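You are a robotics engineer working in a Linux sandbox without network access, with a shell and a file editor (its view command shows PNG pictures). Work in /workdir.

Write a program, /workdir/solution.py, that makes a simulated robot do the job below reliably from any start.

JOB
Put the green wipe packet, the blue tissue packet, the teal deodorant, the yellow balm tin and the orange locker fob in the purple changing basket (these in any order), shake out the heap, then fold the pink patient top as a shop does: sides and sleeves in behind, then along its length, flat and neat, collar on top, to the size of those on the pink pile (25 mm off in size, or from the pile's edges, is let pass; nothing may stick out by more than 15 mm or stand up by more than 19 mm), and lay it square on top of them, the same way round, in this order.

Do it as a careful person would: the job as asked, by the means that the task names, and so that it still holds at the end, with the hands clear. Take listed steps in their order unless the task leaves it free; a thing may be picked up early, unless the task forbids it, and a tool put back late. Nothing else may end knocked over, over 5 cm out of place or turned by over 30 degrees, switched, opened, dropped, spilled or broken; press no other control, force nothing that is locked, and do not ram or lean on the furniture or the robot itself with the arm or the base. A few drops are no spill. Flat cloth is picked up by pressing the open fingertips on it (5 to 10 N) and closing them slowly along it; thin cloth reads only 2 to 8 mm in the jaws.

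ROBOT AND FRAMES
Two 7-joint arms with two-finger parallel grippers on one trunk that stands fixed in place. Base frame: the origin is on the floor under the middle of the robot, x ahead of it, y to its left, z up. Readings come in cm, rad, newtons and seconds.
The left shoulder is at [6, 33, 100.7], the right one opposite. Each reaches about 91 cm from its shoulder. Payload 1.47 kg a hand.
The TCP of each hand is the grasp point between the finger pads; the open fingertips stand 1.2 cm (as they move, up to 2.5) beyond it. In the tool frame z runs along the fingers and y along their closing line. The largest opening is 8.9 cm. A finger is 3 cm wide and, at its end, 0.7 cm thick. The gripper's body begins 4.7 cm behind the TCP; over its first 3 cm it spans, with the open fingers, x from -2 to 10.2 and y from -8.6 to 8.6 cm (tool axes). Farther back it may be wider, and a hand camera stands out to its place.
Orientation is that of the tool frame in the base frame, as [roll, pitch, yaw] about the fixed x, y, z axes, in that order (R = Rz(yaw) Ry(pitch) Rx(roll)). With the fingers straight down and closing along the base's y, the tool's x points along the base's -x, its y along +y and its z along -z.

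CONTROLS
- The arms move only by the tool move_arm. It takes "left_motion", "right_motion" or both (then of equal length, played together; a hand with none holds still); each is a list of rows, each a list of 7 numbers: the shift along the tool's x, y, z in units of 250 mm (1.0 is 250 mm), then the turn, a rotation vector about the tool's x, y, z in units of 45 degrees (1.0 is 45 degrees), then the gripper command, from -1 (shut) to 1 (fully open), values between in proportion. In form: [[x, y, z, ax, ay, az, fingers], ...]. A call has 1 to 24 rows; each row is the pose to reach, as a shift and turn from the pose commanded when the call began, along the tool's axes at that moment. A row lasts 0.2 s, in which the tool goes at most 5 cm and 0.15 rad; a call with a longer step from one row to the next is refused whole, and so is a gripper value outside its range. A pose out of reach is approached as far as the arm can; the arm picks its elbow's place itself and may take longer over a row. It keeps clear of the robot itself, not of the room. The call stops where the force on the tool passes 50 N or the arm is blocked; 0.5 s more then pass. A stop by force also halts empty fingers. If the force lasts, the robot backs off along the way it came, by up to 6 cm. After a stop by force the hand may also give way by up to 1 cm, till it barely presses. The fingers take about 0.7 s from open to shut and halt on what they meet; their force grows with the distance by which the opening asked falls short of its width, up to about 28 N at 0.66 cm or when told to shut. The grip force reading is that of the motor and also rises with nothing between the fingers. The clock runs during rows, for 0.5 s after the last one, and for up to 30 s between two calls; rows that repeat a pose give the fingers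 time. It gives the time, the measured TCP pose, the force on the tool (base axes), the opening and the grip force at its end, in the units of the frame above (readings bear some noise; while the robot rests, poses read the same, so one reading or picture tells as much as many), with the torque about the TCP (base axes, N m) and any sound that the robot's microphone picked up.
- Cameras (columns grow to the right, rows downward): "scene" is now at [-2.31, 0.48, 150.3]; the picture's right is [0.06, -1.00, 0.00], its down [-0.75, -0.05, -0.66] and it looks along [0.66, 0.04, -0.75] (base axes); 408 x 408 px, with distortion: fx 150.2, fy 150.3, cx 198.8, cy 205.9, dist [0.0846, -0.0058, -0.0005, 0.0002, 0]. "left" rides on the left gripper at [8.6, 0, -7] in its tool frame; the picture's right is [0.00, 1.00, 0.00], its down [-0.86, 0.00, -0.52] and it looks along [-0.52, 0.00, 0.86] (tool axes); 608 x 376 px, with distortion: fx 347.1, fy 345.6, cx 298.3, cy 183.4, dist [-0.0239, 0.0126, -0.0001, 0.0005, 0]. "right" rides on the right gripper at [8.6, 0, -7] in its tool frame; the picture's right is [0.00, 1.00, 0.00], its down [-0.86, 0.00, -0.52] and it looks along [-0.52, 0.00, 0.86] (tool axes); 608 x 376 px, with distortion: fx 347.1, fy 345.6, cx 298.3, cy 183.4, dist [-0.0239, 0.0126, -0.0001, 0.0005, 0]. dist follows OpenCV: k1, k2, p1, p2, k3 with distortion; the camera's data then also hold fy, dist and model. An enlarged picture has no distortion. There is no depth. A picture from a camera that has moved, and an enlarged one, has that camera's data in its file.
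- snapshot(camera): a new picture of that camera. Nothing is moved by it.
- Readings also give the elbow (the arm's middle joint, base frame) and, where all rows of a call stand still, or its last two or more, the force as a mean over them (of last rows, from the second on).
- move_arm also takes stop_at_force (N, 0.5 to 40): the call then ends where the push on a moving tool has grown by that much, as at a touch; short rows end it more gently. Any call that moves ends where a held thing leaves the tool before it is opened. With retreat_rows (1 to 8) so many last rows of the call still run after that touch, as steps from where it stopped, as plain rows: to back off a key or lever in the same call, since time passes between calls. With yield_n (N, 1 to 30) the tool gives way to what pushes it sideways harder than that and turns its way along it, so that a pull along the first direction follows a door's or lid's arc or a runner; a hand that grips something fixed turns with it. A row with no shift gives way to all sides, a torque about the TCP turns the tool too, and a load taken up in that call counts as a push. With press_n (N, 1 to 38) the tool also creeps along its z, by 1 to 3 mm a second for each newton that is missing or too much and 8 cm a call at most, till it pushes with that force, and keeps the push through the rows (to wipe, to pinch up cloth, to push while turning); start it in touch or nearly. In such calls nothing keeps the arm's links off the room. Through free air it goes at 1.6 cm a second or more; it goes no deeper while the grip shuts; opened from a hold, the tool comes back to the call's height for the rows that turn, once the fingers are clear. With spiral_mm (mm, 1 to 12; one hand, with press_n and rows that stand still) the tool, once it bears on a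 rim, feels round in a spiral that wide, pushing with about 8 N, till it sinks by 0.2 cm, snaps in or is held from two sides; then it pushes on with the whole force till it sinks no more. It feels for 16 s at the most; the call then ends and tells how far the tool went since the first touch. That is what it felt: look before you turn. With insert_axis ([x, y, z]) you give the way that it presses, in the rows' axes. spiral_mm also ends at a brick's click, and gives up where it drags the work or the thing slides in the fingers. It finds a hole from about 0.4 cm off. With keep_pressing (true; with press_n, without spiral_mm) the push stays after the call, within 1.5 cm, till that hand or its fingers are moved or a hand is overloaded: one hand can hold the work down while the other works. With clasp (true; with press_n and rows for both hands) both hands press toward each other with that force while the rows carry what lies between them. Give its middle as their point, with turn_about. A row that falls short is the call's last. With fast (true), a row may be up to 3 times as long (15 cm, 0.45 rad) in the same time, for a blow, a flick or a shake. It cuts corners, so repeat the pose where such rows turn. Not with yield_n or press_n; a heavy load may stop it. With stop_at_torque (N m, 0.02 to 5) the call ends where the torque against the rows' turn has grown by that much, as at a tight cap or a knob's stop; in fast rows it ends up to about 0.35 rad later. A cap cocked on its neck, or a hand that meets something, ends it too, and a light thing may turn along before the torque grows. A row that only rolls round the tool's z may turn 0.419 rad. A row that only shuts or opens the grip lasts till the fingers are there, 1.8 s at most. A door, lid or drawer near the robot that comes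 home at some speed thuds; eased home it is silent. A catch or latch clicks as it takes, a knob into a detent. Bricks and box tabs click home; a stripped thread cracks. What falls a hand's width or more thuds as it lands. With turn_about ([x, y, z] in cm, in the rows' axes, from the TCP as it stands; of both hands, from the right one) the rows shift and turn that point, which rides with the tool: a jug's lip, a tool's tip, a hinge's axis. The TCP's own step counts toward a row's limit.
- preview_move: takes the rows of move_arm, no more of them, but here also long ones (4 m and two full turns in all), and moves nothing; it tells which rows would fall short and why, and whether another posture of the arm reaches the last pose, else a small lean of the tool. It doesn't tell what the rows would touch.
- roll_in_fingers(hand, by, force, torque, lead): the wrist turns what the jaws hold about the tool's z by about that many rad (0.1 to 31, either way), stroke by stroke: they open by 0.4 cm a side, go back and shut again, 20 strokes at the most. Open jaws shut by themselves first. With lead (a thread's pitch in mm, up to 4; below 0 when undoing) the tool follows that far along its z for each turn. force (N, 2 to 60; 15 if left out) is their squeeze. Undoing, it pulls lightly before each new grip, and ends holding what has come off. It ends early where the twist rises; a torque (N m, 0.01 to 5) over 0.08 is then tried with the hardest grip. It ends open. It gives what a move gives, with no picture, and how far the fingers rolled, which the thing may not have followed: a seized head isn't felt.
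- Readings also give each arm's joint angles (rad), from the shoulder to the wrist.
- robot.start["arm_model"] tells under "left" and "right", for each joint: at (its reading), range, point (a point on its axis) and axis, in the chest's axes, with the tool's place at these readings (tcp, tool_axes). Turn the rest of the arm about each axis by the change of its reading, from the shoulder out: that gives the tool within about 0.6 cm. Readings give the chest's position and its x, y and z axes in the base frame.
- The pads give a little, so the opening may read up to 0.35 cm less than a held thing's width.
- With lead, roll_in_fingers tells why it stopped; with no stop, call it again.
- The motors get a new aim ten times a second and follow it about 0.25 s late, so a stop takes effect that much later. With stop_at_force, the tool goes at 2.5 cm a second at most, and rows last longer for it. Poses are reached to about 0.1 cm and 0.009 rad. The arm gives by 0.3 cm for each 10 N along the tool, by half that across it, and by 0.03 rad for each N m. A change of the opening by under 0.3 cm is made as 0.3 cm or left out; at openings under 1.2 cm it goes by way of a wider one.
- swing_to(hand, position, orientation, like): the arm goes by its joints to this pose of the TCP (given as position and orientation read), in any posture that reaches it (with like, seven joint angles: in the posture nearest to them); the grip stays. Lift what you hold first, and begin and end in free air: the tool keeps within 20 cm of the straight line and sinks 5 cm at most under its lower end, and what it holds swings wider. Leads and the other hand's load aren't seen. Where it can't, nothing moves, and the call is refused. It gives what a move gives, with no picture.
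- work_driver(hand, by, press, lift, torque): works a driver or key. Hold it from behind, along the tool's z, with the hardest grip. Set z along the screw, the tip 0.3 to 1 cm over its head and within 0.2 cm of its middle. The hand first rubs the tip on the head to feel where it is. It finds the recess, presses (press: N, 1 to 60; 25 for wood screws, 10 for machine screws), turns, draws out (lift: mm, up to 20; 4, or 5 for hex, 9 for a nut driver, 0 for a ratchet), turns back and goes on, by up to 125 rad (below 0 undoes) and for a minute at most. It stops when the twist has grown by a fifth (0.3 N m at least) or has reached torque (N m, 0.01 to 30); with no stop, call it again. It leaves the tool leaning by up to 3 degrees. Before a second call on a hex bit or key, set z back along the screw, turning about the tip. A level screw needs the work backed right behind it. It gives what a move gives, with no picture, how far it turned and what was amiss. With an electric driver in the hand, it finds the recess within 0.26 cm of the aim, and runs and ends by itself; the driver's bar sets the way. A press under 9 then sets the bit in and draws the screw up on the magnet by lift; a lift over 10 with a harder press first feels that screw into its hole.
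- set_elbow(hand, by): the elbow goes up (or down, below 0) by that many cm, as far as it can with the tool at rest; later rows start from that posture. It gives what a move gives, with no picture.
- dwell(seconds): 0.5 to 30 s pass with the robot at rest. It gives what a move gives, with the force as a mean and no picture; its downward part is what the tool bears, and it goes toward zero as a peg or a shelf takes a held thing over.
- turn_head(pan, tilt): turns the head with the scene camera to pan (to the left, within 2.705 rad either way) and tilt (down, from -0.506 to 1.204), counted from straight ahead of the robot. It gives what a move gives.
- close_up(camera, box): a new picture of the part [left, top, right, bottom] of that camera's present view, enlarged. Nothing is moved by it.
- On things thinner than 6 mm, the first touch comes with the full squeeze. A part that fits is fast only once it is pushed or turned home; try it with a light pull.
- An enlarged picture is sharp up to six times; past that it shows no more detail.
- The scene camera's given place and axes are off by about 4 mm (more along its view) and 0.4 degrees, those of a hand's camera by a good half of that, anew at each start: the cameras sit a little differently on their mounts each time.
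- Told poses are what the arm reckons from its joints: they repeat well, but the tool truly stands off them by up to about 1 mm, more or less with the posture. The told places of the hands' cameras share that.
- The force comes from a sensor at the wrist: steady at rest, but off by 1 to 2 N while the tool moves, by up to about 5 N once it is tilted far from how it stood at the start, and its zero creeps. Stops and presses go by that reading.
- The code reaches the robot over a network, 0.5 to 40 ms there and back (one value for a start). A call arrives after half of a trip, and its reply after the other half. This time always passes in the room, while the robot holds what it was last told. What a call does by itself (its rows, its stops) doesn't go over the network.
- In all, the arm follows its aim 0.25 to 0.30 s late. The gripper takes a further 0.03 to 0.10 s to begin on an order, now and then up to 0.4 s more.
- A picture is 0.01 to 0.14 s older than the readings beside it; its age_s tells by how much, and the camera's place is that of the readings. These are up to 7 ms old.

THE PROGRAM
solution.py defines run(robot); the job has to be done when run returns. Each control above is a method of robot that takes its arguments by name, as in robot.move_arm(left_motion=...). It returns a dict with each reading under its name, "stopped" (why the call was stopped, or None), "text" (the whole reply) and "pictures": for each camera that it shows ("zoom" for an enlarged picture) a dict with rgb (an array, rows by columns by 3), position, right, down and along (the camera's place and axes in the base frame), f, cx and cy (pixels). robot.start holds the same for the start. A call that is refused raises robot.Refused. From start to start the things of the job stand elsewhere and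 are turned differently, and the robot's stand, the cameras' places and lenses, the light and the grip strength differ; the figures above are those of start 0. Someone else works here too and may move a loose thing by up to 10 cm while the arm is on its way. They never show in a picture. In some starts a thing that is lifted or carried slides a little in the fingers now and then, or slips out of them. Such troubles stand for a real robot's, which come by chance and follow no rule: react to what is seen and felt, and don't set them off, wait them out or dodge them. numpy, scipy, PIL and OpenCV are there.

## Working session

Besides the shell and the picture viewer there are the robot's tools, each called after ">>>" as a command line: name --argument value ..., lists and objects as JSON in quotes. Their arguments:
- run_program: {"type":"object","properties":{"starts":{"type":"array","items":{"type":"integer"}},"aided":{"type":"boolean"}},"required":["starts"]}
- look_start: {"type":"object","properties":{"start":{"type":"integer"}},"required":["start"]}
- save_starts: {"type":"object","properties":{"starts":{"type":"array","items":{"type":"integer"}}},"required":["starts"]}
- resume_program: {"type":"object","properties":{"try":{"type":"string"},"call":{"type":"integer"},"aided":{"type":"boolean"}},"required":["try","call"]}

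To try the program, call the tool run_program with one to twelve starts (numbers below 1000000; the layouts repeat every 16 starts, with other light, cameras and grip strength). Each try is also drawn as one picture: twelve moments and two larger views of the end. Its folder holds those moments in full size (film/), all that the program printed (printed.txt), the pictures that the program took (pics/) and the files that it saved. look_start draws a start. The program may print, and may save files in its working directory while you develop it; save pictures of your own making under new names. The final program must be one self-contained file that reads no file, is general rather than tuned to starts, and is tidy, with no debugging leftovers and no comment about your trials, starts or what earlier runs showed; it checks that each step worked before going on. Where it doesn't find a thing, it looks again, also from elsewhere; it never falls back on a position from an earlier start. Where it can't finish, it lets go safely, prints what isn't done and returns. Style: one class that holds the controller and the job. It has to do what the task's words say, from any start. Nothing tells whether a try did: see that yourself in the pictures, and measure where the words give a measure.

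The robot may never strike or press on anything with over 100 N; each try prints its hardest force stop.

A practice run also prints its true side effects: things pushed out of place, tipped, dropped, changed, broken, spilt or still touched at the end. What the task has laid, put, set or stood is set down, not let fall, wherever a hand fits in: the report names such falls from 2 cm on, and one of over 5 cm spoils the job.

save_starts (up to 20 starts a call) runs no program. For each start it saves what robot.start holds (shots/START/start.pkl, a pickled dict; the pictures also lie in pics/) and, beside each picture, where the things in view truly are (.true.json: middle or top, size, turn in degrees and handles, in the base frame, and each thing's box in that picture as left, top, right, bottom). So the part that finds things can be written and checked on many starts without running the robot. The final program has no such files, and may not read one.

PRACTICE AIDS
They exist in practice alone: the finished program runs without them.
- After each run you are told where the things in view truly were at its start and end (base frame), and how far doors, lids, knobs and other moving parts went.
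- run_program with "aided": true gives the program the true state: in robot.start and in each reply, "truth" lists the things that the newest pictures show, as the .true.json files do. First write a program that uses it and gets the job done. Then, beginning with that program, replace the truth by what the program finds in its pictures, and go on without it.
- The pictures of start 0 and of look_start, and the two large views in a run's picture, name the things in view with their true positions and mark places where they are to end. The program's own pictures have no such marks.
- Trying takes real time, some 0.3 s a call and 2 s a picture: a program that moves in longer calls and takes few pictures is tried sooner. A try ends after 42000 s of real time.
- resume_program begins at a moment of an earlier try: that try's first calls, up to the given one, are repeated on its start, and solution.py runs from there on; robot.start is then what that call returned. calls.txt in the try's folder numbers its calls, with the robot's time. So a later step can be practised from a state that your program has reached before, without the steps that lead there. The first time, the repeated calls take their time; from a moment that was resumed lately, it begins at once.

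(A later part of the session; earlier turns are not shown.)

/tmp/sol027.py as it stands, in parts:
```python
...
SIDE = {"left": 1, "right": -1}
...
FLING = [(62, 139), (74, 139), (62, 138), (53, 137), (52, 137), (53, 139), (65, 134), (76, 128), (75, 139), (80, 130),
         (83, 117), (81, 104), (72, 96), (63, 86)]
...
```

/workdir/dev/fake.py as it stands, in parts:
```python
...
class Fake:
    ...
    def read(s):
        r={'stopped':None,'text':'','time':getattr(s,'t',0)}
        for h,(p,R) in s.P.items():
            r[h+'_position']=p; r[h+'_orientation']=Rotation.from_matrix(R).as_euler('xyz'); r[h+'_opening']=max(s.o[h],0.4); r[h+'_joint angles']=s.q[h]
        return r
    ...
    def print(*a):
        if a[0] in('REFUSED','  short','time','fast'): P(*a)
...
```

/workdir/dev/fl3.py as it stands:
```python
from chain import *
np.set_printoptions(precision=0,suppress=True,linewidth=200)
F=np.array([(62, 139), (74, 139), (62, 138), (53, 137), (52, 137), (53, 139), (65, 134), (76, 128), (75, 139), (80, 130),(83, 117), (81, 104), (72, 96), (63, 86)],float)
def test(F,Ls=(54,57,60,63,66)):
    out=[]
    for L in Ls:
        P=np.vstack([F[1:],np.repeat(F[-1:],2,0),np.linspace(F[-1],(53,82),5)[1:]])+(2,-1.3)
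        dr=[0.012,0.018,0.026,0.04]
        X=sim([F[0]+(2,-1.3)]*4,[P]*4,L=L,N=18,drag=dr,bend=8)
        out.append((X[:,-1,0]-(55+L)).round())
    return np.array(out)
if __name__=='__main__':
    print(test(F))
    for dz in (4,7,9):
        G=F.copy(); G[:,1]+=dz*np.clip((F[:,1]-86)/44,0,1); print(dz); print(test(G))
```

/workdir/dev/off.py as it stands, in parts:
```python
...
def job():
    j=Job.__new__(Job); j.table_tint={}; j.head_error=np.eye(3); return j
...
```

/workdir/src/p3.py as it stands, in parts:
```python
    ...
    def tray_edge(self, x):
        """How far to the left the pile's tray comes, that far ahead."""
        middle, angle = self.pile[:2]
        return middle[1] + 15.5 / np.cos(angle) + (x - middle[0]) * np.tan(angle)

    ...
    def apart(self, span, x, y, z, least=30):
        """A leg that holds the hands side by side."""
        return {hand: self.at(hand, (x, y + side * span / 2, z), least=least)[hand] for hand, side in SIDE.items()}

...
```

```bash
cd /workdir; cat src/p2* src/p4* src/p5*
```

```text
    def look_down(self, hand, spot, height, jaws=WIDE):
        """A picture from the hand's camera, held nearly straight over the spot."""
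        way = np.radians(self.bearing(hand, spot))
        self.go(self.at(hand, (spot[0] - 5 * np.cos(way), spot[1] - 5 * np.sin(way), height), jaws, least=27))
        return self.snapshot(hand)

    def locate(self, hand, finder, guesses, height, misfit, jaws=WIDE):
        """Looks down on one guess after another, and again on a poor match, until the finder is sure or nearly so."""
        matches = []
        for guess in guesses:
            for _ in range(2):
                found = finder(self.look_down(hand, guess, height, jaws))
                print('locate', guess, found)  #D
                if found is None:
                    break
                if found[2] < misfit:
                    return found
                guess = found[0]
                matches.append(found)
        return min((found for found in matches if found[2] < 1.6 * misfit), key=lambda found: found[2], default=None)

    def survey(self):
        """Finds the pile and the basket with the hands' cameras, and trues the head's camera up on them."""
        self.head_error = np.eye(3)
        seen = [self.find_pile(self.zoom(self.level_grid((46, 101), (-52, 4), TABLE, 9))),
                self.find_basket(self.zoom(self.level_grid((46, 86), (34, 80), TABLE, 13)))]
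        self.pile = self.locate("right", self.find_pile, [(seen[0] or [(72, -25)])[0], (72, -15), (72, -35)], 120, 0.9)
        self.go(self.parked("right"))
        self.basket = self.locate("left", self.find_basket, [(seen[1] or [(64, 55)])[0], (64, 45), (64, 65)], 100, 0.6)
        if self.pile is None or self.basket is None:
            raise LookupError("the pile or the basket is not to be seen")
        if all(seen):
            sights = [[np.append(found[0], TABLE + 3) - self.scene["position"] for found in pair]
                      for pair in ((self.pile, self.basket), seen)]
            error = Rotation.align_vectors(*sights)[0]
            print('head', seen, np.degrees(error.as_rotvec()).round(2).tolist())  #D
            if error.magnitude() < 0.03:
                self.head_error = error.as_matrix()

    # ---- The toiletries

    def pick(self, name, found):
        """Takes the item, looking again on the way down; gives its width and its height in the hand, or None."""
        for above in (11.5, 5.0):
            spot, angle, _, which = found
            length, width, _, _, height = ITEMS[name][1][which]
            turn = self.tool(np.degrees(angle) if length else 0, 8)
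            self.go({"left": ((*spot, TRAY + height + above), turn, WIDE if above > 6 else width + 1.7)})
            again = self.find_item(self.snapshot("left"), name)
            print('pick', name, found, again)  #D
            if again is None or np.linalg.norm(again[0] - spot) > (2.5 if above > 6 else 1.0):
                self.go(self.shifted((13 - above) * UP, "left"))
                return None
            if above > 6:
                found = again
        down = self.go({"left": ((*spot, TRAY + height), turn)}, stop_at_force=8)
        if down:
            self.grip(left=width - 0.45)
        if down and abs(self.opening("left") - width) < 0.41:
            return width, height
        self.grip(left=width + 1.7)
        self.go(self.shifted(12 * UP, "left"))
        return None

    def basket_has_moved(self):
        """Whether the left hand's camera shows basket where the table should be, or table where the basket should."""
        (x, y), picture = self.basket[0], self.snapshot("left")
        grid = self.level_grid((x - 16, x + 16), (y - 18, y + 18), TABLE + 5, 0.25)
        table = (abs(self.sample(picture, grid)) < (0.07, 0.07, 0.7)).all(2) & self.within(grid[..., :2], self.basket, 13, 18)
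        purple = self.shows(picture, grid, "purple") & ~self.within(grid[..., :2], self.basket, 18, 23)
        print('basket check', table.sum() / 16, purple.sum() / 16)  #D
        return np.sum(table | purple) * 0.25 ** 2 > 8

    def find_basket_again(self, jaws):
        self.basket = self.locate("left", self.find_basket, [self.basket[0], (64, 45), (64, 65)], 100, 0.6, jaws) or self.basket

    def set_down(self, name, width, height):
        """Carries the held item over the basket and lowers it to the floor of its slot; tells if it got there."""
        def over_slot(lift):
            slot = self.basket[0] + self.turned(self.basket[1]) @ ITEMS[name][0]
            return {"left": ((*slot, TRAY + height + lift), self.tool(np.degrees(self.basket[1]), 8))}

        self.go(self.shifted(8 * UP, "left"), over_slot(8))
        if self.basket_has_moved():
            self.find_basket_again(self.jaws["left"])
            self.go(over_slot(8))
        if self.opening("left") > width - 0.41:
            self.go(over_slot(5))
            self.go(over_slot(-0.6), stop_at_force=3)
        held = self.opening("left") > width - 0.41
        self.grip(left=width + 0.9)
        self.go({"left": ((*self.place("left")[:2], 89), None)})
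        return held

    def stow(self, name):
        for _ in range(6):
            found = self.locate("left", lambda picture: self.find_item(picture, name),
                                [(65, 24), (58, 42), (58, 2), (74, 22), (70, 50), (66, 66)], 101, 0.7)
            if found is None or self.within(found[0], self.basket, 13, 18):
                return
            held = self.pick(name, found)
            if held and self.set_down(name, *held):
                return

    def missing_items(self):
        """The items that don't show in the basket, seen from up to three places."""
        self.find_basket_again(WIDE)
        (x, y), missing = self.basket[0], list(ITEMS)
        grid = self.level_grid((x - 13, x + 13), (y - 13, y + 13), TABLE + 5, 0.15)
        inside = self.within(grid[..., :2], self.basket, 14, 19)
        for offset in (-9, 0, -14):
            picture = self.look_down("left", (x, y + offset), 100)
            print('in basket', [np.sum(self.shows(picture, grid, name.split()[0]) & inside) * 0.0225 for name in ITEMS])  #D
            missing = [name for name in missing if np.sum(self.shows(picture, grid, name.split()[0]) & inside) * 0.15 ** 2 < 0.8]
            if not missing:
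                break
        return missing

    def fill_basket(self):
        """Puts the items in the basket; gives those that are not in it."""
        missing = list(ITEMS)
        for _ in range(3):
            for name in missing:
                self.stow(name)
            missing = self.missing_items()
            if not missing:
                break
        return missing

    # ---- Folding

    def look_at_cloth(self, hand, spot, height=102):
        """A picture from above the spot, and the spots round it that the top covers."""
        picture = self.look_down(hand, spot, height)
        return picture, self.spread((spot[0] - 22, spot[0] + 22), (spot[1] - 30, spot[1] + 30), picture, 0.2)

    def look_at_neck(self, spot, guess, heading, height=102):
        """The neck near the guess, whether the front is up, and the spots that the top covers."""
        picture, spots = self.look_at_cloth("left", spot, height)
        neck = self.find_neck(spots, guess, heading)
        front = self.neckline(picture, neck, TABLE + 0.5)
        print('neck', neck, 'front', front)  #D
        if neck[2] > 0.28 and front < 0.7:
            raise RuntimeError("the collar is not where it should be")
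        return neck, front > 0.55, spots

    def pinch_folds(self, heading, gape=6.0, **grips):
        """Pinches up front and back in ridges along the heading; a grip is (point, lean, shift for another try)."""
        for attempt, thickness in enumerate((0.3, 0.3, 0.1)):
            self.pinch(gape, **{hand: (np.add(point, attempt * np.append(shift, 0)), self.tool(heading, lean))
                                for hand, (point, lean, shift) in grips.items()})
            grips = {hand: grip for hand, grip in grips.items() if not self.holds(hand) or self.opening(hand) < thickness}
            if not grips:
                return
            self.go(*self.letting_go(*grips, jaws=gape, back=3))
        raise RuntimeError("the top could not be pinched")

    def holding(self, hand, point, heading, least=10.0):
        """The pose that has the fingertips at the point and the fold between them along the heading."""
        turn = self.outward(hand, point - FINGER * self.outward(hand, point, least)[:, 2], least, 63, ridge=heading)
        return point - FINGER * turn[:, 2], turn

    def line(self, x, y, z, heading, least=0.0):
        """A leg that brings the middle of the fold between the hands there, the fold along the heading."""
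        return {hand: self.holding(hand, (x, y, z) + along * self.way(heading), heading, least) for hand, along in self.fold.items()}

    def note_fold(self, front):
        self.fold = {front: self.span() / 2, OTHER[front]: -self.span() / 2}

    def shoulder(self, neck):
        """Where the fold of the side to the right of the neck is taken."""
        return np.append(neck[0] + self.turned(neck[1]) @ (-4.9, -STRIP / 2), TABLE)

    def take_side(self):
        """Takes the fold of the right side at the hem and the shoulder; tells if the top lies face up."""
        y = self.tip("right")[1] - 1 + (BODY - STRIP) / 2
        self.go(*self.letting_go("right"), self.shifted((0, -4, -2), "left"))
        hem = self.edge(self.look_at_cloth("right", (58, y + 3), 96)[1], np.array([60, y]), -AHEAD)
        self.pinch_folds(0, right=((max(hem[0] + 3, 51), y, TABLE), 0, 1.5 * AHEAD))
        shift = np.array([28 - self.place("right")[0], 9, 0])
        self.go(self.shifted(4 * UP, "right"),
                {"right": (self.place("right") + shift + 6 * UP, None), "left": (self.place("left") + shift, self.tool(20, -25))}, step=3)
        self.check("right")
        self.go(*self.letting_go("left"), self.at("left", (46, 40, 104), least=10))
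        self.straighten("left")
        guess = np.array([81, self.tip("right")[1] + STRIP / 2 - 3])
        neck, face_up, _ = self.look_at_neck(guess - (2, 0), guess, 0)
        shoulder = self.shoulder(neck)
        self.pinch_folds(0, left=(shoulder, self.lean("left", shoulder + 3 * UP, 15, 61) + 3, -1.5 * AHEAD))
        return face_up

    def turn_side(self, y):
        """Lifts the top by the fold of its side and turns that to lie from right to left, the shoulder left."""
        self.note_fold("left")
        start, legs = self.middle(), []
        for heading, z in ((0, 90), (15, 106), (35, 118), (60, 123), (90, 124)):
            part = heading / 90
            legs.append(self.line(start[0] + (72 - start[0]) * part ** 2, start[1] + (y - start[1]) * part, z, heading, 30 * part))
        self.go(*legs)
        self.hang_side()

    def hang_side(self):
        self.check(*SIDE)
        self.stretch(63, 1.6, 2.3)
        self.note_fold("left")
        self.shake(*SIDE)
        self.hanging(*SIDE)

    def lying(self, xs, y, over):
        """A leg that holds the side's fold that far over the table at the shoulder, and over the pile at the hem."""
        return {hand: self.holding(hand, np.array([x, y + self.fold[hand], floor + over]), 90)
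                for hand, x, floor in zip(SIDE, xs, (TABLE, PILE_TOP))}

    def turn_over(self):
        """Lays the top down toward the robot, which turns it face up, and takes the fold of its other side."""
        y = self.tray_edge(74) - 10 + self.fold["left"]
        self.go(self.line(84, y, 122, 90), self.line(85, y, 112, 90), self.lying((50.5, 48.5), y, 1.7), step=3.5)
        self.part(-1.5)
        guess, hem = self.tip("left")[:2] + (13, 5), self.tip("right")[:2] + (STRIP - 2, 1.5)
        self.go(*self.letting_go(*SIDE, back=12), self.aside(*SIDE))
        self.straighten(*SIDE, beyond=0.3)
        neck = self.look_at_neck(guess + (4, -4), guess, 90, 105)[0]
        self.pinch_folds(90, left=(self.shoulder(neck), 0, -1.5 * LEFT), right=((*hem, PILE_TOP), 0, 2 * LEFT))
        self.note_fold("left")
        self.go(self.line(72, y + 2, 92, 90), self.line(72, y + 4, 124, 90))
        self.hang_side()

    def fold_sides(self):
        """Lays the hanging top down so that both sides and sleeves end under it; gives where its length is to be folded."""
        crease = max(self.tray_edge(56), self.tray_edge(76)) + 8.5
        y = crease + LENGTH - 5.5 - self.fold["left"]
        self.go(self.line(76, y, 124, 90), self.line(74, y, TABLE + 45, 90), self.line(43, y, TABLE + 26, 90, 10),
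                self.line(55, y, TABLE + 24, 90, 10), self.lying((74, 74), y, 2.5), step=3.5)
        for _ in range(3):  # drawing the upper fold away rolls the lower one after it by half as much
            self.check(*SIDE)
            spots = self.spread((46, 72), (crease - 4, crease + 32))
            lacks = []
            for station in (crease + 26, crease + 1):
                far = np.interp(station, *np.array([self.tip("right"), self.tip("left")]).T[1::-1]) + 1.8
                lacks.append(STRIP - far + self.edge(spots, np.array([70, station]), -AHEAD)[0])
            print('lacks', lacks)  #D
            pulls = {"left": lacks[0] - 0.6, "right": 1.5 * lacks[1] - 0.5 * lacks[0] - 1.0}
            if max(pulls.values()) < 0.6:
                break
            self.go({hand: self.holding(hand, self.tip(hand) + (min(max(1.8 * pull, 0), 82 - self.tip(hand)[0]), 0, 0), 90)
                     for hand, pull in pulls.items()}, step=2)
        self.go({hand: (self.place(hand) - (0, 0.8 * side, 0.8), None) for hand, side in SIDE.items()})
        self.go(*self.letting_go(*SIDE, jaws=3.0, back=10), self.aside(*SIDE))
        return crease

    def find_crease(self, about):
        """Checks the folded strip; gives the middle, heading and length of the crease that folds it to the pile's size."""
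        self.straighten(*SIDE, beyond=0.3)
        _, face_up, spots = self.look_at_neck((68, about + 17), np.array([68, about + LENGTH - 2]), 90, 110)
        y = np.percentile(spots[:, 1], 99.8) - LENGTH + 0.9
        stations = np.arange(2, 31, 4)
        near, far = np.array([[self.edge(spots, np.array([68, y + along]), way)[0] for along in stations] for way in (-AHEAD, AHEAD)])
        slope, x = np.polyfit(stations, (near + far) / 2, 1)
        print('strip', y, near, far, far - near, slope, face_up)  #D
        if not face_up or abs(far - near - STRIP - 0.8).max() > 2.2:
            raise RuntimeError("the sides are not folded in neatly")
        return np.array([x, y, TABLE]), -np.degrees(np.arctan(slope)), np.mean((far - near)[:2])

    def take_crease(self, middle, heading, length):
        """Pinches the crease through both of the strip's flaps and peels it off the table."""
        (x, y, _), reach = middle, (length / 2 - 6.3) * self.way(heading)
        self.go(self.at("left", (48, y + 16, 96), least=20))
        lean = self.lean("right", middle + reach + 3 * UP, 12, 62.5)
        self.slant = {"left": max(lean + 18, 36), "right": lean}  # the left hand ducks under the right arm
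        self.pinch_folds(heading, 7.5, left=(middle - reach, self.slant["left"], AHEAD), right=(middle + reach, lean, -AHEAD))
        self.note_fold("right")
        self.fold = {hand: along + 0.25 * np.sign(along) for hand, along in self.fold.items()}
        self.go(self.crease_at(x, y + 4, TABLE + 7, heading), self.crease_at(x - 2, y + 14, TABLE + 22, -10),
                self.crease_at(x - 5, y + 17, TABLE + 38, -35), step=3)
        self.check(*SIDE)
        self.zoom([(x, y - 10, 120), (x, y + 45, TABLE)])  #D

    def crease_at(self, x, y, z, heading, least=0):
        """A leg that brings the crease's middle there. The hands only pitch about the crease, as far as their reach asks."""
        leg = {}
        for hand, along in self.fold.items():
            for pitch in range(least, 76):
                turn = Rotation.from_euler("ZX", [heading, pitch], degrees=True).as_matrix() @ self.tool(0, self.slant[hand])
                point = (x, y, z) + along * self.way(heading) - FINGER * turn[:, 2]
                leg[hand] = point, turn
                if self.wrist_distance(hand, point, turn) < 63.3:
                    break
        return leg

    def over_pile(self, ahead, height):
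        """A leg that holds the crease square to the pile, that far past its near edge and that high over it."""
        return self.crease_at(*self.on_pile((ahead - LENGTH / 2, -0.6, PILE_TOP + height)), np.degrees(self.pile[1]) - 90, 20)

    def collar_is_home(self):
        """Whether the head sees the neck of the top lying as far ahead as it should on the pile."""
        picture = self.zoom(self.on_pile([(-22, -20, TABLE), (26, 20, TABLE), (-22, 20, TABLE), (26, -20, TABLE)]))
        neck = 10 + 0.1 * self.shows(picture, self.on_pile(self.level_grid((10, 26), (-3, 3), PILE_TOP, 0.1)), "pink").sum(0).mean()
        print('landed', neck)  #D
        return neck > 16.2

    def lay_on_pile(self):
        """Swings the hanging top out past the pile's far edge, and draws it back until its crease meets the near one."""
        spare = 1.2 * (REACH + 0.5 - np.linalg.norm(self.over_pile(*max(SWING))["left"][0] - SHOULDER["left"]))
        for farther in np.minimum((0, 2.5, 4), spare):
            self.go(self.over_pile(SWING[0][0] + farther, SWING[0][1]), rest=3, step=3.5)
            self.straighten(*SIDE, beyond=0.3)
            self.go(*[self.over_pile(ahead + farther, height) for ahead, height in SWING[1:]], step=14.8)
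            self.zoom([(*self.pile[0] - 26, TABLE), (*self.pile[0] + 26, TABLE)])  #D
            self.go(self.over_pile(7, 9), self.over_pile(3.3, 2.3), step=2.5)
            self.check(*SIDE)
            if self.collar_is_home():
                break
        self.go(*self.letting_go(*SIDE, jaws=3.0, back=4))
        self.go(self.shifted(16 * UP, *SIDE), self.aside(*SIDE))
        self.straighten(*SIDE, beyond=0.3)

    def pat(self):
        """Pats the folds along both sides and the crease flat."""
        def touch(spot, height):
            tip = self.on_pile((*spot, PILE_TOP + height))
            turn = self.tool(np.degrees(self.pile[1]), self.lean("right", self.on_pile((*spot, PILE_TOP + 8)), 0, 62.5))
            return {"right": (tip - FINGER * turn[:, 2], turn, 2.0)}

        sides = [[(along, side * np.interp(along, (-16, -7), (12, 12.6))) for along in (6, 1.5, -3, -7.5, -12, -16)] for side in (1, -1)]
        spots = sides[0] + sides[1] + [(-16.2, across) for across in (-6, 0, 6)]
        self.go(*[touch(spot, height) for spot in spots for height in (5.3, 2, 0.6, 0.6, 5.3)])

    def lies_square(self):
        """Whether the top lies face up on the pile and within its edges."""
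        picture = self.look_down("right", self.pile[0], 120)
        local = self.level_grid((-30, 30), (-26, 26), PILE_TOP + 1, 0.2)
        parts = self.patches(self.shows(picture, self.on_pile(local), "pink"))
        front = self.neckline(picture, (self.on_pile((16.5, 0)), self.pile[1]), PILE_TOP + 1)
        print('stack', local[parts[0]].min(0), local[parts[0]].max(0), front)  #D
        return front > 0.55 and (abs(local[parts[0]]).max(0)[:2] < (LENGTH / 2 + 3.2, WIDTH / 2 + 3.2)).all()

    def fold_top(self):
        self.lay_out(self.take_hem())
        face_up = self.take_side()
        self.turn_side(self.tray_edge(70) + 14)
        if not face_up:
            self.turn_over()
        self.take_crease(*self.find_crease(self.fold_sides()))
        self.lay_on_pile()
        self.pat()
        if not self.lies_square():
            raise RuntimeError("the top does not lie square on the pile")

    # ---- The job

    def stack_top(self):
        """Folds the top onto the pile, starting over after a mishap; tells if that worked."""
        for _ in range(10):
            try:
                self.fold_top()
                return True
            except (RuntimeError, self.robot.Refused) as trouble:
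                print(f"Mishap: {trouble}.")
                if self.reply["time"] > PATIENCE:
                    break
        return False

    def clear_hands(self):
        """Lays down what the hands still hold and takes them away."""
        holding = [hand for hand in SIDE if self.holds(hand)]
        if holding:
            legs = self.apart(min(self.span(), 30), 72, self.tray_edge(70) + 25, TABLE + 7)
            self.go({hand: legs[hand] for hand in holding}, step=3.5)
            self.go(*self.letting_go(*holding))
        self.go(self.parked(*SIDE))

    def work(self):
        missing, stacked = list(ITEMS), False
        try:
            self.get_ready()
            self.survey()
            missing = self.fill_basket()
            self.go(self.parked("left"))
            self.survey()
            stacked = self.stack_top()
        except (LookupError, self.robot.Refused) as trouble:
            print(f"Stopped: {trouble}.")
        self.clear_hands()
        for name in missing:
            print(f"Not done: the {name} is not in the basket.")
        if not stacked:
            print("Not done: the top is not folded on the pile.")


def run(robot):
    Job(robot).work()
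```

```bash
cd /workdir/dev; cat build.py dbg.py views.py x3.py fake.py dry.py; cat /tmp/sed.sh
```

```text
#!/usr/bin/env python3
# usage: build.py [--final] [extra dev files...]   joins src/p*.py into solution.py
import sys, glob, re, py_compile
args = sys.argv[1:]; final = '--final' in args; args = [a for a in args if a != '--final']
parts = [open(f).read() for f in sorted(glob.glob('/workdir/src/p*.py'))]
text = ''.join(parts).replace('#CONSTANTS\n', open('/workdir/src/constants.txt').read())
if final: text = ''.join(l for l in text.splitlines(True) if not l.rstrip().endswith('#D'))
for a in args: text += '\n' + open('/workdir/dev/' + a).read()
open('/workdir/solution.py', 'w').write(text); py_compile.compile('/workdir/solution.py', doraise=True); print(len(text.splitlines()), 'lines')

import time
_log = open('log.txt', 'w')
def print(*a):
    _log.write(' '.join(map(str, a))+'\n'); _log.flush()
np.set_printoptions(precision=1, suppress=True, linewidth=250)
class Spy:
    def __init__(s, robot):
        s._r = robot; s.start = robot.start; s.Refused = robot.Refused; s.n = 0; s.truth = {}; s.t0 = time.time(); s.t = 0
    def __getattr__(s, name):
        f = getattr(s._r, name)
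        def call(**kw):
            r = f(**kw); s.n += 1; msg = ''
            for t in r.get('truth') or []:
                if t['name'] != 'folded pink top' or t['centre'][2] > 76.5: s.truth[t['name']] = t
                if t['name'] == 'pink patient top': msg += ' TRUTH '+str({k: v for k, v in t.items() if k in ('own_corners', 'neck', 'top_z', 'lies_open', 'corners')})
            if 'time' in r:
                rows = max(len(kw.get(h+'_motion', [])) for h in ('left', 'right'))
                msg += f" t {r['time']} late {r['time']-s.t-rows*0.2-0.5:.1f}"; s.t = r['time']
                for h in ('left', 'right'):
                    if h+'_motion' in kw or kw.get('hand') == h:
                        msg += f" | {h[0]} {np.array(r[h+'_position'])} F {np.array(r[h+'_contact_force'])} o {r[h+'_opening']} j {np.array(r[h+'_joint angles'])}"
                msg += ' '+' '.join(l for l in r['text'].split('\n') if not l.startswith(('time', 'left_', 'right_', 'chest', 'head', 'left joints', 'right joints')))[:260]
            print(f'#{s.n} {time.time()-s.t0:.0f}s {name}{msg}')
            return r
        return call
def views(j):
    print('== views'); j.zoom([(*j.pile[0] - 26, TABLE), (*j.pile[0] + 26, TABLE)])
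    for dy in (-6, 6):
        j.go({'right': ((j.pile[0][0] - 15, j.pile[0][1] + dy, 116), j.tool(0, 36), WIDE)}); j.snapshot('right')
def spot(j, u, v, h, jaws=2.0):
    c, a = j.pile[:2]
    return {'right': ((*(c + j.turned(a) @ (u - 18, v)), PILE_TOP + 2.45 + h), j.tool(np.degrees(a), 0), jaws)}
def pats(j):
    print('== pats'); j.go(spot(j, 10, -12.6, 5.5))
    for group in ([(10, -12.6), (5.5, -12.3), (1.5, -12)], [(1.2, -6), (1.2, 0), (1.2, 6)], [(10, 12.6), (5.5, 12.3), (1.5, 12)]):
        j.go(*[spot(j, u, v, h) for u, v in group for h in (5.2, 2, 0.55, 0.55, 5.2)])
def brush(j):
    print('== brush')
    for side in (-1, 1):
        j.go(spot(j, 8, 6 * side, 6, 0), *[leg for u, w in ((8, 8), (3, 1.5)) for leg in (spot(j, u, 7 * side, 5, 0), spot(j, u, 8 * side, 2, 0), spot(j, w, 15.5 * side, 1.8, 0), spot(j, w, 15.5 * side, 6, 0))], step=3)
def hard(j):
    print('== hard')
    for side in (-1, 1):
        j.go(spot(j, 1.5, 12 * side, 6), spot(j, 1.5, 12 * side, 1.0)); j.go(spot(j, 1.5, 12 * side, 1.0), rest=7, press_n=25); j.go(spot(j, 1.5, 12 * side, 6))
class Late(Exception): pass
def run(robot):
    global STRIP, INSET
    robot = Spy(robot); j = Job(robot); play = j.play
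    rng = np.random.default_rng(int(np.abs(robot.start['left_position'] + robot.start['right_position']).sum() * 100))
    INSET = float(rng.choice([6, 6.6])); STRIP = float(rng.choice([25.5, 26])); order = int(rng.integers(3)); print('variant', INSET, STRIP, order)
    def limited(paths, **kw):
        if robot.t > LIMIT: raise Late()
        return play(paths, **kw)
    j.play = limited
    for name in ('hang', 'hand_over', 'hold_up', 'take_sleeve', 'flip', 'lay_out', 'take_side', 'turn_side', 'turn_over', 'fold_sides', 'find_crease', 'take_crease', 'lay_on_pile'):
        def wrap(f, name=name):
            def g(*a):
                global LIMIT
                if name == 'lay_out': LIMIT = max(LIMIT, min(robot.t + 190, 600))
                print('==', name, 'after call', robot.n, 't', robot.t, 'STATE', repr(dict(pile=(j.pile[0].tolist(), float(j.pile[1])), basket=(j.basket[0].tolist(), float(j.basket[1])), jaws=j.jaws, fold={h: float(v) for h, v in j.fold.items()}, slant={h: float(v) for h, v in j.slant.items()}, head=Rotation.from_matrix(j.head_error).as_rotvec().tolist())))
                r = f(*a)
                if name == 'lay_on_pile':
                    LIMIT = 9999; views(j)
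                    for act in [(pats, hard, brush), (pats, brush), (brush, pats)][order]: act(j); views(j)
                return r
            return g
        setattr(j, name, wrap(getattr(j, name)))
    try: j.work()
    except Late: print('LATE')
LIMIT = 420
# dry run of the cloth stages against a robot that only keeps poses; checks row limits and reach
exec(open('/workdir/dev/off.py').read()); exec(open('/workdir/dev/dry.py').read())
from kin import Arm
class Fake:
    class Refused(Exception): pass
    def __init__(s):
        s.P={'left':(np.array([42,58,108.]),Job.tool(35,20)),'right':(np.array([42,-52,108.]),Job.tool(-28,20))}; s.o={'left':8.9,'right':8.9}; s.t=0; s.by={}
        s.arm={h:Arm(h) for h in s.P}; s.q={h:s.arm[h].ik(*s.P[h],[0,-.3,0,2.2,0,.8,0],500)[0] for h in s.P}; s.start=s.read()
    def read(s):
        r={'stopped':None,'text':'','time':getattr(s,'t',0)}
        for h,(p,R) in s.P.items():
            r[h+'_position']=p; r[h+'_orientation']=Rotation.from_matrix(R).as_euler('xyz'); r[h+'_opening']=max(s.o[h],0.4); r[h+'_joint angles']=s.q[h]
        return r
    def swing_to(s,hand,position,orientation,like):
        s.P[hand]=np.array(position),Rotation.from_euler('xyz',orientation).as_matrix(); s.q[hand]=s.arm[hand].ik(*s.P[hand],like,500)[0]; return s.read()
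    def set_elbow(s,hand,by): return s.read()
    def snapshot(s,camera): return None
    def move_arm(s,fast=False,**kw):
        import inspect; who=[f.function for f in inspect.stack(0)[1:7] if f.function not in('play','go')][:2]
        for h in s.P:
            rows=kw.get(h+'_motion')
            if rows is None: continue
            assert len(rows)<=24; p0,R0=s.P[h]; worst=0
            for row in rows:
                p=p0+R0@np.array(row[:3])*25; R=R0@Rotation.from_rotvec(np.array(row[3:6])*np.pi/4).as_matrix(); k=3 if fast else 1
                a,b=np.linalg.norm(p-s.P[h][0]),Rotation.from_matrix(s.P[h][1].T@R).magnitude()
                if a>5*k or b>0.15*k: print('REFUSED',who,h,a,b)
                s.P[h]=(p,R); s.o[h]=(row[6]+1)/2*8.9
                s.q[h],e=s.arm[h].ik(p,R,s.q[h],60)
                if e>worst: worst,wp,wq=e,p,s.q[h]
            if worst>0.3: print('  short',who,h,round(worst,1),wp,wq)
            n=len(rows)
        if fast and who[0]!='shake': print('fast',who,n)
        s.t+=n*0.2+0.5; s.by[who[0]]=round(s.by.get(who[0],0)+n*0.2+0.5,1); return s.read()
if __name__=='__main__':
    import builtins; P=builtins.print
    def print(*a):
        if a[0] in('REFUSED','  short','time','fast'): P(*a)
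    for pile,face,mirror in (((72,-30,-3),False,1),((74,-18,9),True,1),((74,-29,-10),True,-1),((75,-23,12),False,-1),((75.3,-31.6,-12),True,1),((75.3,-31.6,10),True,1),((70,-18,-12),True,1)):
        P(pile,face); r=Fake(); j=Dry(r); j.snapshot=lambda c:None; j.pile=(np.array(pile[:2]),np.radians(pile[2])); j.basket=(np.array([65,j.tray_edge(65)+66]),0); j.face=face; j.script(mirror); P('time',r.t,r.by)
class Dry(Job):
    """perception faked"""
    face = True; taut = 60
    def zoom(s, p): np.reshape(p, (-1, 3)); return None
    def look_at_cloth(s, hand, spot, height=102):
        way = np.radians(s.bearing(hand, spot))
        s.go(s.at(hand, (spot[0] - 5 * np.cos(way), spot[1] - 5 * np.sin(way), height), WIDE, least=27))
        return None, s.spread((spot[0] - 22, spot[0] + 22), (spot[1] - 30, spot[1] + 30), None, 0.2)
    def cloth(s, picture, grid):
        x, y, z = np.moveaxis(grid, 2, 0)
        if np.ptp(z) > 1: return z > z.max() - np.interp(y - s.middle()[1], *s.profile, left=0, right=0) if s.both else z > z.max() - 66
        import inspect; who = [f.function for f in inspect.stack(0)[1:6]]; e = s.tray_edge(60); c = max(s.tray_edge(56), s.tray_edge(76)) + 7
        boxes = dict(flip=((68, 90), (s.tray_edge(70) + 4.5, s.tray_edge(70) + 49.5)), take_sleeve=((68, 90), (e + 10, e + 38)), hand_over=((68, 90), (e + 8, e + 25)), take_heap=((70, 90), (2, 22)),
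                     lay_out=((52, 110), (e - 4, e + 44)), take_side=((50.5, 110), (e - 4, e + 44)), turn_over=((50, 90), (e - 10, e + 50)),
                     fold_sides=((51.5, 81), (e, c + 36.3)), find_crease=((s.strip, s.strip + 26.8), (e, c + 36.3)))
        (a, b), (c, d) = boxes[[w for w in who if w in boxes][0]]
        return (x > a) & (x < b) & (y > c) & (y < d)
    def hanging(s, *hands):
        s.both = len(hands) == 2; return Job.hanging(s, *hands)
    def find_neck(s, spots, guess, heading): return np.array(guess, float) + (1, 0), np.radians(heading), 0.1
    def neckline(s, *a): 
        f = s.face; s.face = True; return 0.9 if f else 0.2
    hang_l = 62; homes = 0
    def collar_is_home(s): s.homes += 1; return s.homes > 2
    def lies_square(s): s.look_down('right', s.pile[0], 120); return True
    def force(s, hand): return np.array([0, -SIDE[hand] * max(s.span() - s.taut, 0) * 1.2, 0])
    def opening(s, hand): return 0.4
    def holds(s, hand): return s.jaws[hand] == 0
    def script(s, mirror, strip=55.5):
        s.strip = strip; m = lambda y, d: (np.array(y)[::mirror] * mirror, np.array(d)[::mirror])
        N = m([-34, -5, 15, 17, 19, 34], [0, 38, 39, 36, 16, 0]); C = m([-31, -7, 31], [0, 30, 0]); D = m([-24, -8, 4, 10, 22], [25, 50, 62, 50, 40])
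        S = m([-32, -23, -22, 22, 23, 32], [0, 10, 45, 45, 10, 0]); H = m([-22, 22], [58, 58])
        Y = m([-34, -8, 3, 10, 32, 33], [0, 33, 26, 33, 22, 0])
        holds = iter([(N, 69), (S, 62), (H, 39)] if s.face and mirror > 0 else [(C, 62), (Y, 66), (N, 69), (S, 62), (H, 39)])
        base = s.hold_up
        def hold_up(span):
            s.profile, s.taut = next(holds); return base(span)
        s.hold_up = hold_up
        lay = s.lay_out
        def lay_out(l): lay(s.hang_l); s.taut = 58
        s.lay_out = lay_out; s.fold_top(); s.take_from_pile(); s.hang('right'); s.clear_hands()
sed 's/ TRUTH {[^}]*}//; s/ STATE.*//' "$@"
```

```bash
cd /workdir/dev; cat fl4.py; echo ------; cat chain.py; echo -----; cat kin.py; cat off.py
```

```text
from chain import *
from fl3 import F
def test(G,Ls):
    out=[]
    for L in Ls:
        P=np.vstack([G[1:],np.repeat(G[-1:],2,0),np.linspace(G[-1],(53,82),7)[1:]])+(2,-1.3)
        dr=[0.008,0.012,0.016,0.02,0.026]
        X=sim([G[0]+(2,-1.3)]*5,[P]*5,L=L,N=18,drag=dr,bend=8)
        out.append((X[:,-1,0]-(55+L)).round())
    return np.array(out)
Ls=(60,63,64.5,66)
print('now'); print(test(F,Ls))
for name,G in (('uniform7',F+(0,7)),('uniform7 x-2',F+(-2,7)),('uniform5',F+(0,5)),('part',F+np.c_[np.zeros(14),np.interp(F[:,1],(86,130),(3.5,7))])):
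    print(name); print(test(G,Ls))
------
import numpy as np
def hand_traj(start, path, dt, tail=1.2, tau=0.06):
    # batch: path (B,n,2) -> (T,B,2); linear between rows, two first-order lags
    P=np.concatenate([start[:,None],path],1); n=path.shape[1]; T=int((n*0.2+tail)/dt)
    t=np.arange(T)*dt/0.2; i=np.minimum(t.astype(int),n-1); f=np.clip(t-i,0,1)[:,None,None]
    U=P[:,i].transpose(1,0,2)*(1-f)+P[:,i+1].transpose(1,0,2)*f
    a=U[0].copy(); b=a.copy(); out=np.empty_like(U)
    for k in range(T):
        a+=(U[k]-a)*dt/tau; b+=(a-b)*dt/tau; out[k]=b
    return out
def sim(start, path, L=50, N=17, drag=0.022, lin=0.0, mu=0.5, ground=74.0, bend=0.0, dt=0.002, frames=False, mass=None):
    start=np.asarray(start,float); path=np.asarray(path,float); B=len(path)
    H=hand_traj(start,path,dt); l=L/N
    X=start[:,None]+np.stack([np.zeros(N+1),-np.arange(N+1)*l],-1)[None]; V=np.zeros_like(X)
    w=np.ones(N+1) if mass is None else 1/np.interp(np.arange(N+1)/N,*mass); w[0]=0; F=[]
    drag=np.reshape(drag,(-1,1,1)); lin=np.reshape(lin,(-1,1,1))
    for k in range(len(H)):
        t=np.gradient(X,axis=1); t/=np.linalg.norm(t,axis=2,keepdims=True)+1e-9; nrm=t[...,::-1]*[-1,1]
        vn=(V*nrm).sum(2,keepdims=True)
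        V-=nrm*vn*np.minimum(drag*np.abs(vn)*dt,1)+V*lin*dt; V[...,1]-=981*dt
        if bend:
            c=(X[:,2:]-2*X[:,1:-1]+X[:,:-2])*bend*981/l**4*dt
            V[:,2:]-=c; V[:,:-2]-=c; V[:,1:-1]+=2*c
        Y=X+V*dt; Y[:,0]=H[k]
        for _ in range(4):
            for o in (0,1):
                a=Y[:,o:-1:2]; b=Y[:,o+1::2]; d=b-a; n=np.linalg.norm(d,axis=2,keepdims=True)+1e-9
                wa=w[o:-1:2][None,:,None]; wb=w[o+1::2][None,:,None]; c=d*(1-l/n)/(wa+wb); a+=c*wa; b-=c*wb
        g=ground(Y[...,0]) if callable(ground) else ground
        pen=np.maximum(g-Y[...,1],0); pen[:,0]=0; Y[...,1]+=pen
        dx=Y[...,0]-X[...,0]; Y[...,0]-=np.sign(dx)*np.minimum(np.abs(dx),mu*pen)
        V=(Y-X)/dt; X=Y
        if frames and k%int(0.1/dt)==0: F.append(X.copy())
    return (X,np.array(F)) if frames else X
if __name__=='__main__':
    np.set_printoptions(precision=0,suppress=True,linewidth=200)
    path=[(74, 139), (84, 133), (86, 122), (85, 108), (80, 95), (72, 86), (65, 82)]
    dr=[0,0.011,0.022,0.044,0.09,0,0,0]; li=[0,0,0,0,0,0.5,1,2]
    X=sim([(66,140)]*8,[path]*8,L=48,drag=dr,lin=li,bend=8)
    for d,l,x in zip(dr,li,X): print(d,l,x[:,0].max().round(1),x[-1,0].round(1))
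-----
import numpy as np, pickle
from scipy.spatial.transform import Rotation as Rot
S=pickle.load(open('/workdir/shots/0/start.pkl','rb'))
class Arm:
    def __init__(s,h):
        m=S['arm_model'][h]; s.at=np.array(m['at']); s.rng=np.array(m['range']); s.P=np.array(m['point'])+[0,0,100.7]; s.A=np.array(m['axis']); s.A/=np.linalg.norm(s.A,axis=1)[:,None]
        s.t=np.array(m['tcp'])+[0,0,100.7]; s.R=np.array(m['tool_axes']).T
    def fk(s,q):
        R=np.eye(3); t=np.zeros(3); P=[];A=[]
        for i in range(7):
            P.append(R@s.P[i]+t); A.append(R@s.A[i])
            Ri=Rot.from_rotvec(s.A[i]*(q[i]-s.at[i])).as_matrix()
            t=t+R@(s.P[i]-Ri@s.P[i]); R=R@Ri
        return R@s.t+t, R@s.R, np.array(P), np.array(A)
    def ik(s,p,R,q,it=150):
        q=np.array(q,float)
        for _ in range(it):
            t,Rt,P,A=s.fk(q); e=np.r_[p-t, 25*Rot.from_matrix(R@Rt.T).as_rotvec()]
            if np.linalg.norm(e)<0.02: break
            J=np.vstack([np.cross(A,t-P).T,25*A.T]); d=J.T@np.linalg.solve(J@J.T+2*np.eye(6),e)
            q=np.clip(q+d*min(1,0.3/np.abs(d).max()),s.rng[:,0],s.rng[:,1])
        return q,np.linalg.norm(e)
def tool(az,lean,spin=0):
    # leaning outward along azimuth az, camera on the upper side
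    R0=np.diag([1.0,-1.0,-1.0])
    return (Rot.from_euler('z',az)*Rot.from_euler('y',-lean)).as_matrix()@R0@Rot.from_euler('z',spin).as_matrix()
if __name__=='__main__':
    a=Arm('right')
    for z in (75,80,100,120,140,160):
        out=[]
        for lean in (0,15,30,45,60,75,90,110,130):
            q=np.array([0,0.2,0,1.2,0,1.0,0]); best=None
            for r in np.arange(40,95,0.5):
                q2,e=a.ik(np.array([6+r,-33,z]),tool(0,np.radians(lean)),q)
                if e<0.1: best=r; q=q2
            out.append(best)
        print(z,out)
import sys, importlib.util, subprocess, json, glob, os, re, ast, pickle
sys.path.insert(0,'/workdir/dev')
from util import *
np.set_printoptions(precision=2,suppress=True,linewidth=220)
parts=''.join(open(f).read() for f in sorted(glob.glob('/workdir/src/p*.py'))).replace('#CONSTANTS\n', open('/workdir/src/constants.txt').read())
exec(compile(parts,'job','exec'))
def job():
    j=Job.__new__(Job); j.table_tint={}; j.head_error=np.eye(3); return j
def pic(j,f):
    cam='left' if 'left' in f else 'right' if 'right' in f else 'scene'
    return j.develop(loadpic(f),cam)
def layout(s):
    T={}
    for f in glob.glob(f'/workdir/shots/{s%16}/pics/*.true.json'):
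        for t in json.load(open(f))['things']: T.setdefault(t['name'],t)
    return T
```

```bash
cd /workdir/dev; cat > fl5.py <<'E'
exec(open('/workdir/dev/off.py').read())
PILES=[(74.3,-31.5,-2),(72.3,-19,9),(70,-24.8,2),(71.3,-23.3,-3),(72.2,-25.5,6),(75.2,-28.5,-4),(71.8,-30,6),(74.5,-29.6,-3),(72.1,-31,0),(72,-30.5,-3),(74.2,-21.6,1),(75.1,-23.7,11),(73.8,-28.8,-10),(74.4,-29.4,6),(74.6,-18.5,9),(73,-23.7,4)]
def rows(j,span,lift,low,k,zs=(86,132)):
    y=j.tray_edge(60)+25
    legs=[j.apart(span,x,y,z+np.interp(z,(86,130),(low*lift,lift)),np.interp(z,zs,(10,62+k*lift))) for x,z in FLING]
    d=[];t=[];cl=0
    for a,b in zip(legs,legs[1:]):
        d.append(max(np.linalg.norm(a[h][0]-b[h][0]) for h in SIDE)); t.append(max(Rotation.from_matrix(a[h][1].T@b[h][1]).magnitude() for h in SIDE))
    clip=max(x-min(l[h][0][0] for h in SIDE) for l,(x,z) in zip(legs,FLING))
    return np.array(d),np.array(t),clip,legs
if __name__=='__main__':
  j=job()
  for low,k in ((1,0),(1,1),(1,1.5),(1,2),(.5,1.5),(.5,2),(.7,1.5)):
    for lift in (0,4,7,8):
        D=[];T=[];C=[]
        for p in PILES:
            j.pile=(np.array(p[:2]),np.radians(p[2]))
            d,t,c,_=rows(j,40,lift,low,k); D.append(d);T.append(t);C.append(c)
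        print(low,k,lift,np.max(D,0).round(1),np.max(T,0),round(max(C),1))
E
python3 fl5.py
```

```text
1 0 0 [12.  12.   9.1  1.   2.2 13.  12.5 11.  10.3 13.3 13.2 12.  13.5] [0.26 0.26 0.08 0.01 0.01 0.1  0.1  0.34 0.09 0.26 0.36 0.37 0.21] 0.0
1 0 4 [12.  12.   9.1  1.   2.2 13.  12.5 11.1 10.3 13.5 13.2 12.  13.5] [0.44 0.44 0.08 0.01 0.01 0.1  0.1  0.43 0.13 0.29 0.41 0.44 0.21] 0.5
1 0 7 [12.  12.   9.1  1.   2.2 13.  12.5 11.4 10.4 13.9 13.2 12.  13.5] [0.46 0.49 0.1  0.01 0.01 0.1  0.2  0.45 0.14 0.33 0.47 0.49 0.21] 1.9
1 0 8 [12.  12.   9.1  1.   2.2 13.  12.5 11.6 10.5 14.  13.2 12.  13.5] [0.48 0.51 0.12 0.01 0.01 0.11 0.21 0.45 0.15 0.34 0.47 0.49 0.22] 2.5
1 1 0 [12.  12.   9.1  1.   2.2 13.  12.5 11.  10.3 13.3 13.2 12.  13.5] [0.26 0.26 0.08 0.01 0.01 0.1  0.1  0.34 0.09 0.26 0.36 0.37 0.21] 0.0
1 1 4 [12.  12.   9.1  1.   2.2 13.  12.5 11.1 10.3 13.5 13.2 12.  13.5] [0.38 0.38 0.08 0.01 0.01 0.1  0.1  0.43 0.12 0.29 0.42 0.42 0.22] 0.5
1 1 7 [12.  12.   9.1  1.   2.2 13.  12.5 11.4 10.4 13.9 13.2 12.  13.5] [0.41 0.41 0.08 0.01 0.01 0.1  0.11 0.44 0.13 0.33 0.47 0.46 0.23] 1.9
1 1 8 [12.  12.   9.1  1.   2.2 13.  12.5 11.6 10.5 14.  13.2 12.  13.5] [0.41 0.41 0.08 0.01 0.01 0.1  0.11 0.44 0.15 0.33 0.49 0.48 0.24] 2.5
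1 1.5 0 [12.  12.   9.1  1.   2.2 13.  12.5 11.  10.3 13.3 13.2 12.  13.5] [0.26 0.26 0.08 0.01 0.01 0.1  0.1  0.34 0.09 0.26 0.36 0.37 0.21] 0.0
1 1.5 4 [12.  12.   9.1  1.   2.2 13.  12.5 11.1 10.3 13.5 13.2 12.  13.5] [0.34 0.34 0.08 0.01 0.01 0.1  0.11 0.44 0.12 0.29 0.41 0.41 0.23] 0.5
1 1.5 7 [12.  12.   9.1  1.   2.2 13.  12.5 11.4 10.4 13.9 13.2 12.  13.5] [0.36 0.36 0.08 0.01 0.01 0.1  0.11 0.44 0.14 0.33 0.47 0.45 0.24] 1.9
1 1.5 8 [12.  12.   9.1  1.   2.2 13.  12.5 11.6 10.5 14.  13.2 12.  13.5] [0.34 0.34 0.08 0.01 0.01 0.1  0.12 0.43 0.15 0.33 0.47 0.46 0.25] 2.5
1 2 0 [12.  12.   9.1  1.   2.2 13.  12.5 11.  10.3 13.3 13.2 12.  13.5] [0.26 0.26 0.08 0.01 0.01 0.1  0.1  0.34 0.09 0.26 0.36 0.37 0.21] 0.0
1 2 4 [12.  12.   9.1  1.   2.2 13.  12.5 11.1 10.3 13.5 13.2 12.  13.5] [0.31 0.31 0.08 0.01 0.01 0.1  0.11 0.42 0.12 0.3  0.42 0.39 0.24] 0.5
1 2 7 [12.  12.   9.1  1.   2.2 13.  12.5 11.4 10.4 13.9 13.2 12.  13.5] [0.29 0.29 0.08 0.01 0.01 0.1  0.12 0.38 0.14 0.33 0.47 0.43 0.26] 1.9
1 2 8 [12.  12.   9.1  1.   2.2 13.  12.5 11.6 10.5 14.  13.2 12.  13.5] [0.27 0.27 0.08 0.01 0.01 0.1  0.12 0.37 0.14 0.34 0.48 0.45 0.27] 2.5
0.5 1.5 0 [12.  12.   9.1  1.   2.2 13.  12.5 11.  10.3 13.3 13.2 12.  13.5] [0.26 0.26 0.08 0.01 0.01 0.1  0.1  0.34 0.09 0.26 0.36 0.37 0.21] 0.0
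0.5 1.5 4 [12.  12.   9.1  1.   2.2 13.  12.6 11.2 10.3 14.  13.7 12.3 13.8] [0.34 0.34 0.08 0.01 0.01 0.1  0.11 0.44 0.12 0.3  0.41 0.39 0.23] 0.5
0.5 1.5 7 [12.  12.   9.1  1.   2.2 13.  12.6 11.6 10.4 14.8 14.2 12.5 14.1] [0.36 0.36 0.08 0.01 0.01 0.1  0.11 0.44 0.14 0.36 0.47 0.4  0.24] 1.9
0.5 1.5 8 [12.  12.   9.1  1.   2.2 13.  12.6 11.8 10.5 15.1 14.3 12.5 14.1] [0.34 0.34 0.08 0.01 0.01 0.1  0.12 0.43 0.15 0.37 0.49 0.42 0.25] 2.5
0.5 2 0 [12.  12.   9.1  1.   2.2 13.  12.5 11.  10.3 13.3 13.2 12.  13.5] [0.26 0.26 0.08 0.01 0.01 0.1  0.1  0.34 0.09 0.26 0.36 0.37 0.21] 0.0
0.5 2 4 [12.  12.   9.1  1.   2.2 13.  12.6 11.2 10.3 14.  13.7 12.3 13.8] [0.31 0.31 0.08 0.01 0.01 0.1  0.11 0.44 0.12 0.3  0.42 0.38 0.24] 0.5
0.5 2 7 [12.  12.   9.1  1.   2.2 13.  12.6 11.6 10.4 14.8 14.2 12.5 14.1] [0.29 0.29 0.08 0.01 0.01 0.1  0.12 0.38 0.14 0.36 0.47 0.4  0.26] 1.9
0.5 2 8 [12.  12.   9.1  1.   2.2 13.  12.6 11.8 10.5 15.1 14.3 12.5 14.1] [0.27 0.27 0.08 0.01 0.01 0.1  0.12 0.37 0.14 0.37 0.49 0.4  0.27] 2.5
0.7 1.5 0 [12.  12.   9.1  1.   2.2 13.  12.5 11.  10.3 13.3 13.2 12.  13.5] [0.26 0.26 0.08 0.01 0.01 0.1  0.1  0.34 0.09 0.26 0.36 0.37 0.21] 0.0
0.7 1.5 4 [12.  12.   9.1  1.   2.2 13.  12.6 11.1 10.3 13.8 13.5 12.2 13.7] [0.34 0.34 0.08 0.01 0.01 0.1  0.11 0.44 0.12 0.3  0.41 0.41 0.23] 0.5
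0.7 1.5 7 [12.  12.   9.1  1.   2.2 13.  12.6 11.5 10.4 14.4 13.8 12.3 13.8] [0.36 0.36 0.08 0.01 0.01 0.1  0.11 0.44 0.14 0.34 0.47 0.42 0.24] 1.9
0.7 1.5 8 [12.  12.   9.1  1.   2.2 13.  12.6 11.7 10.5 14.7 13.9 12.3 13.9] [0.34 0.34 0.08 0.01 0.01 0.1  0.12 0.43 0.15 0.35 0.49 0.44 0.25] 2.5
```

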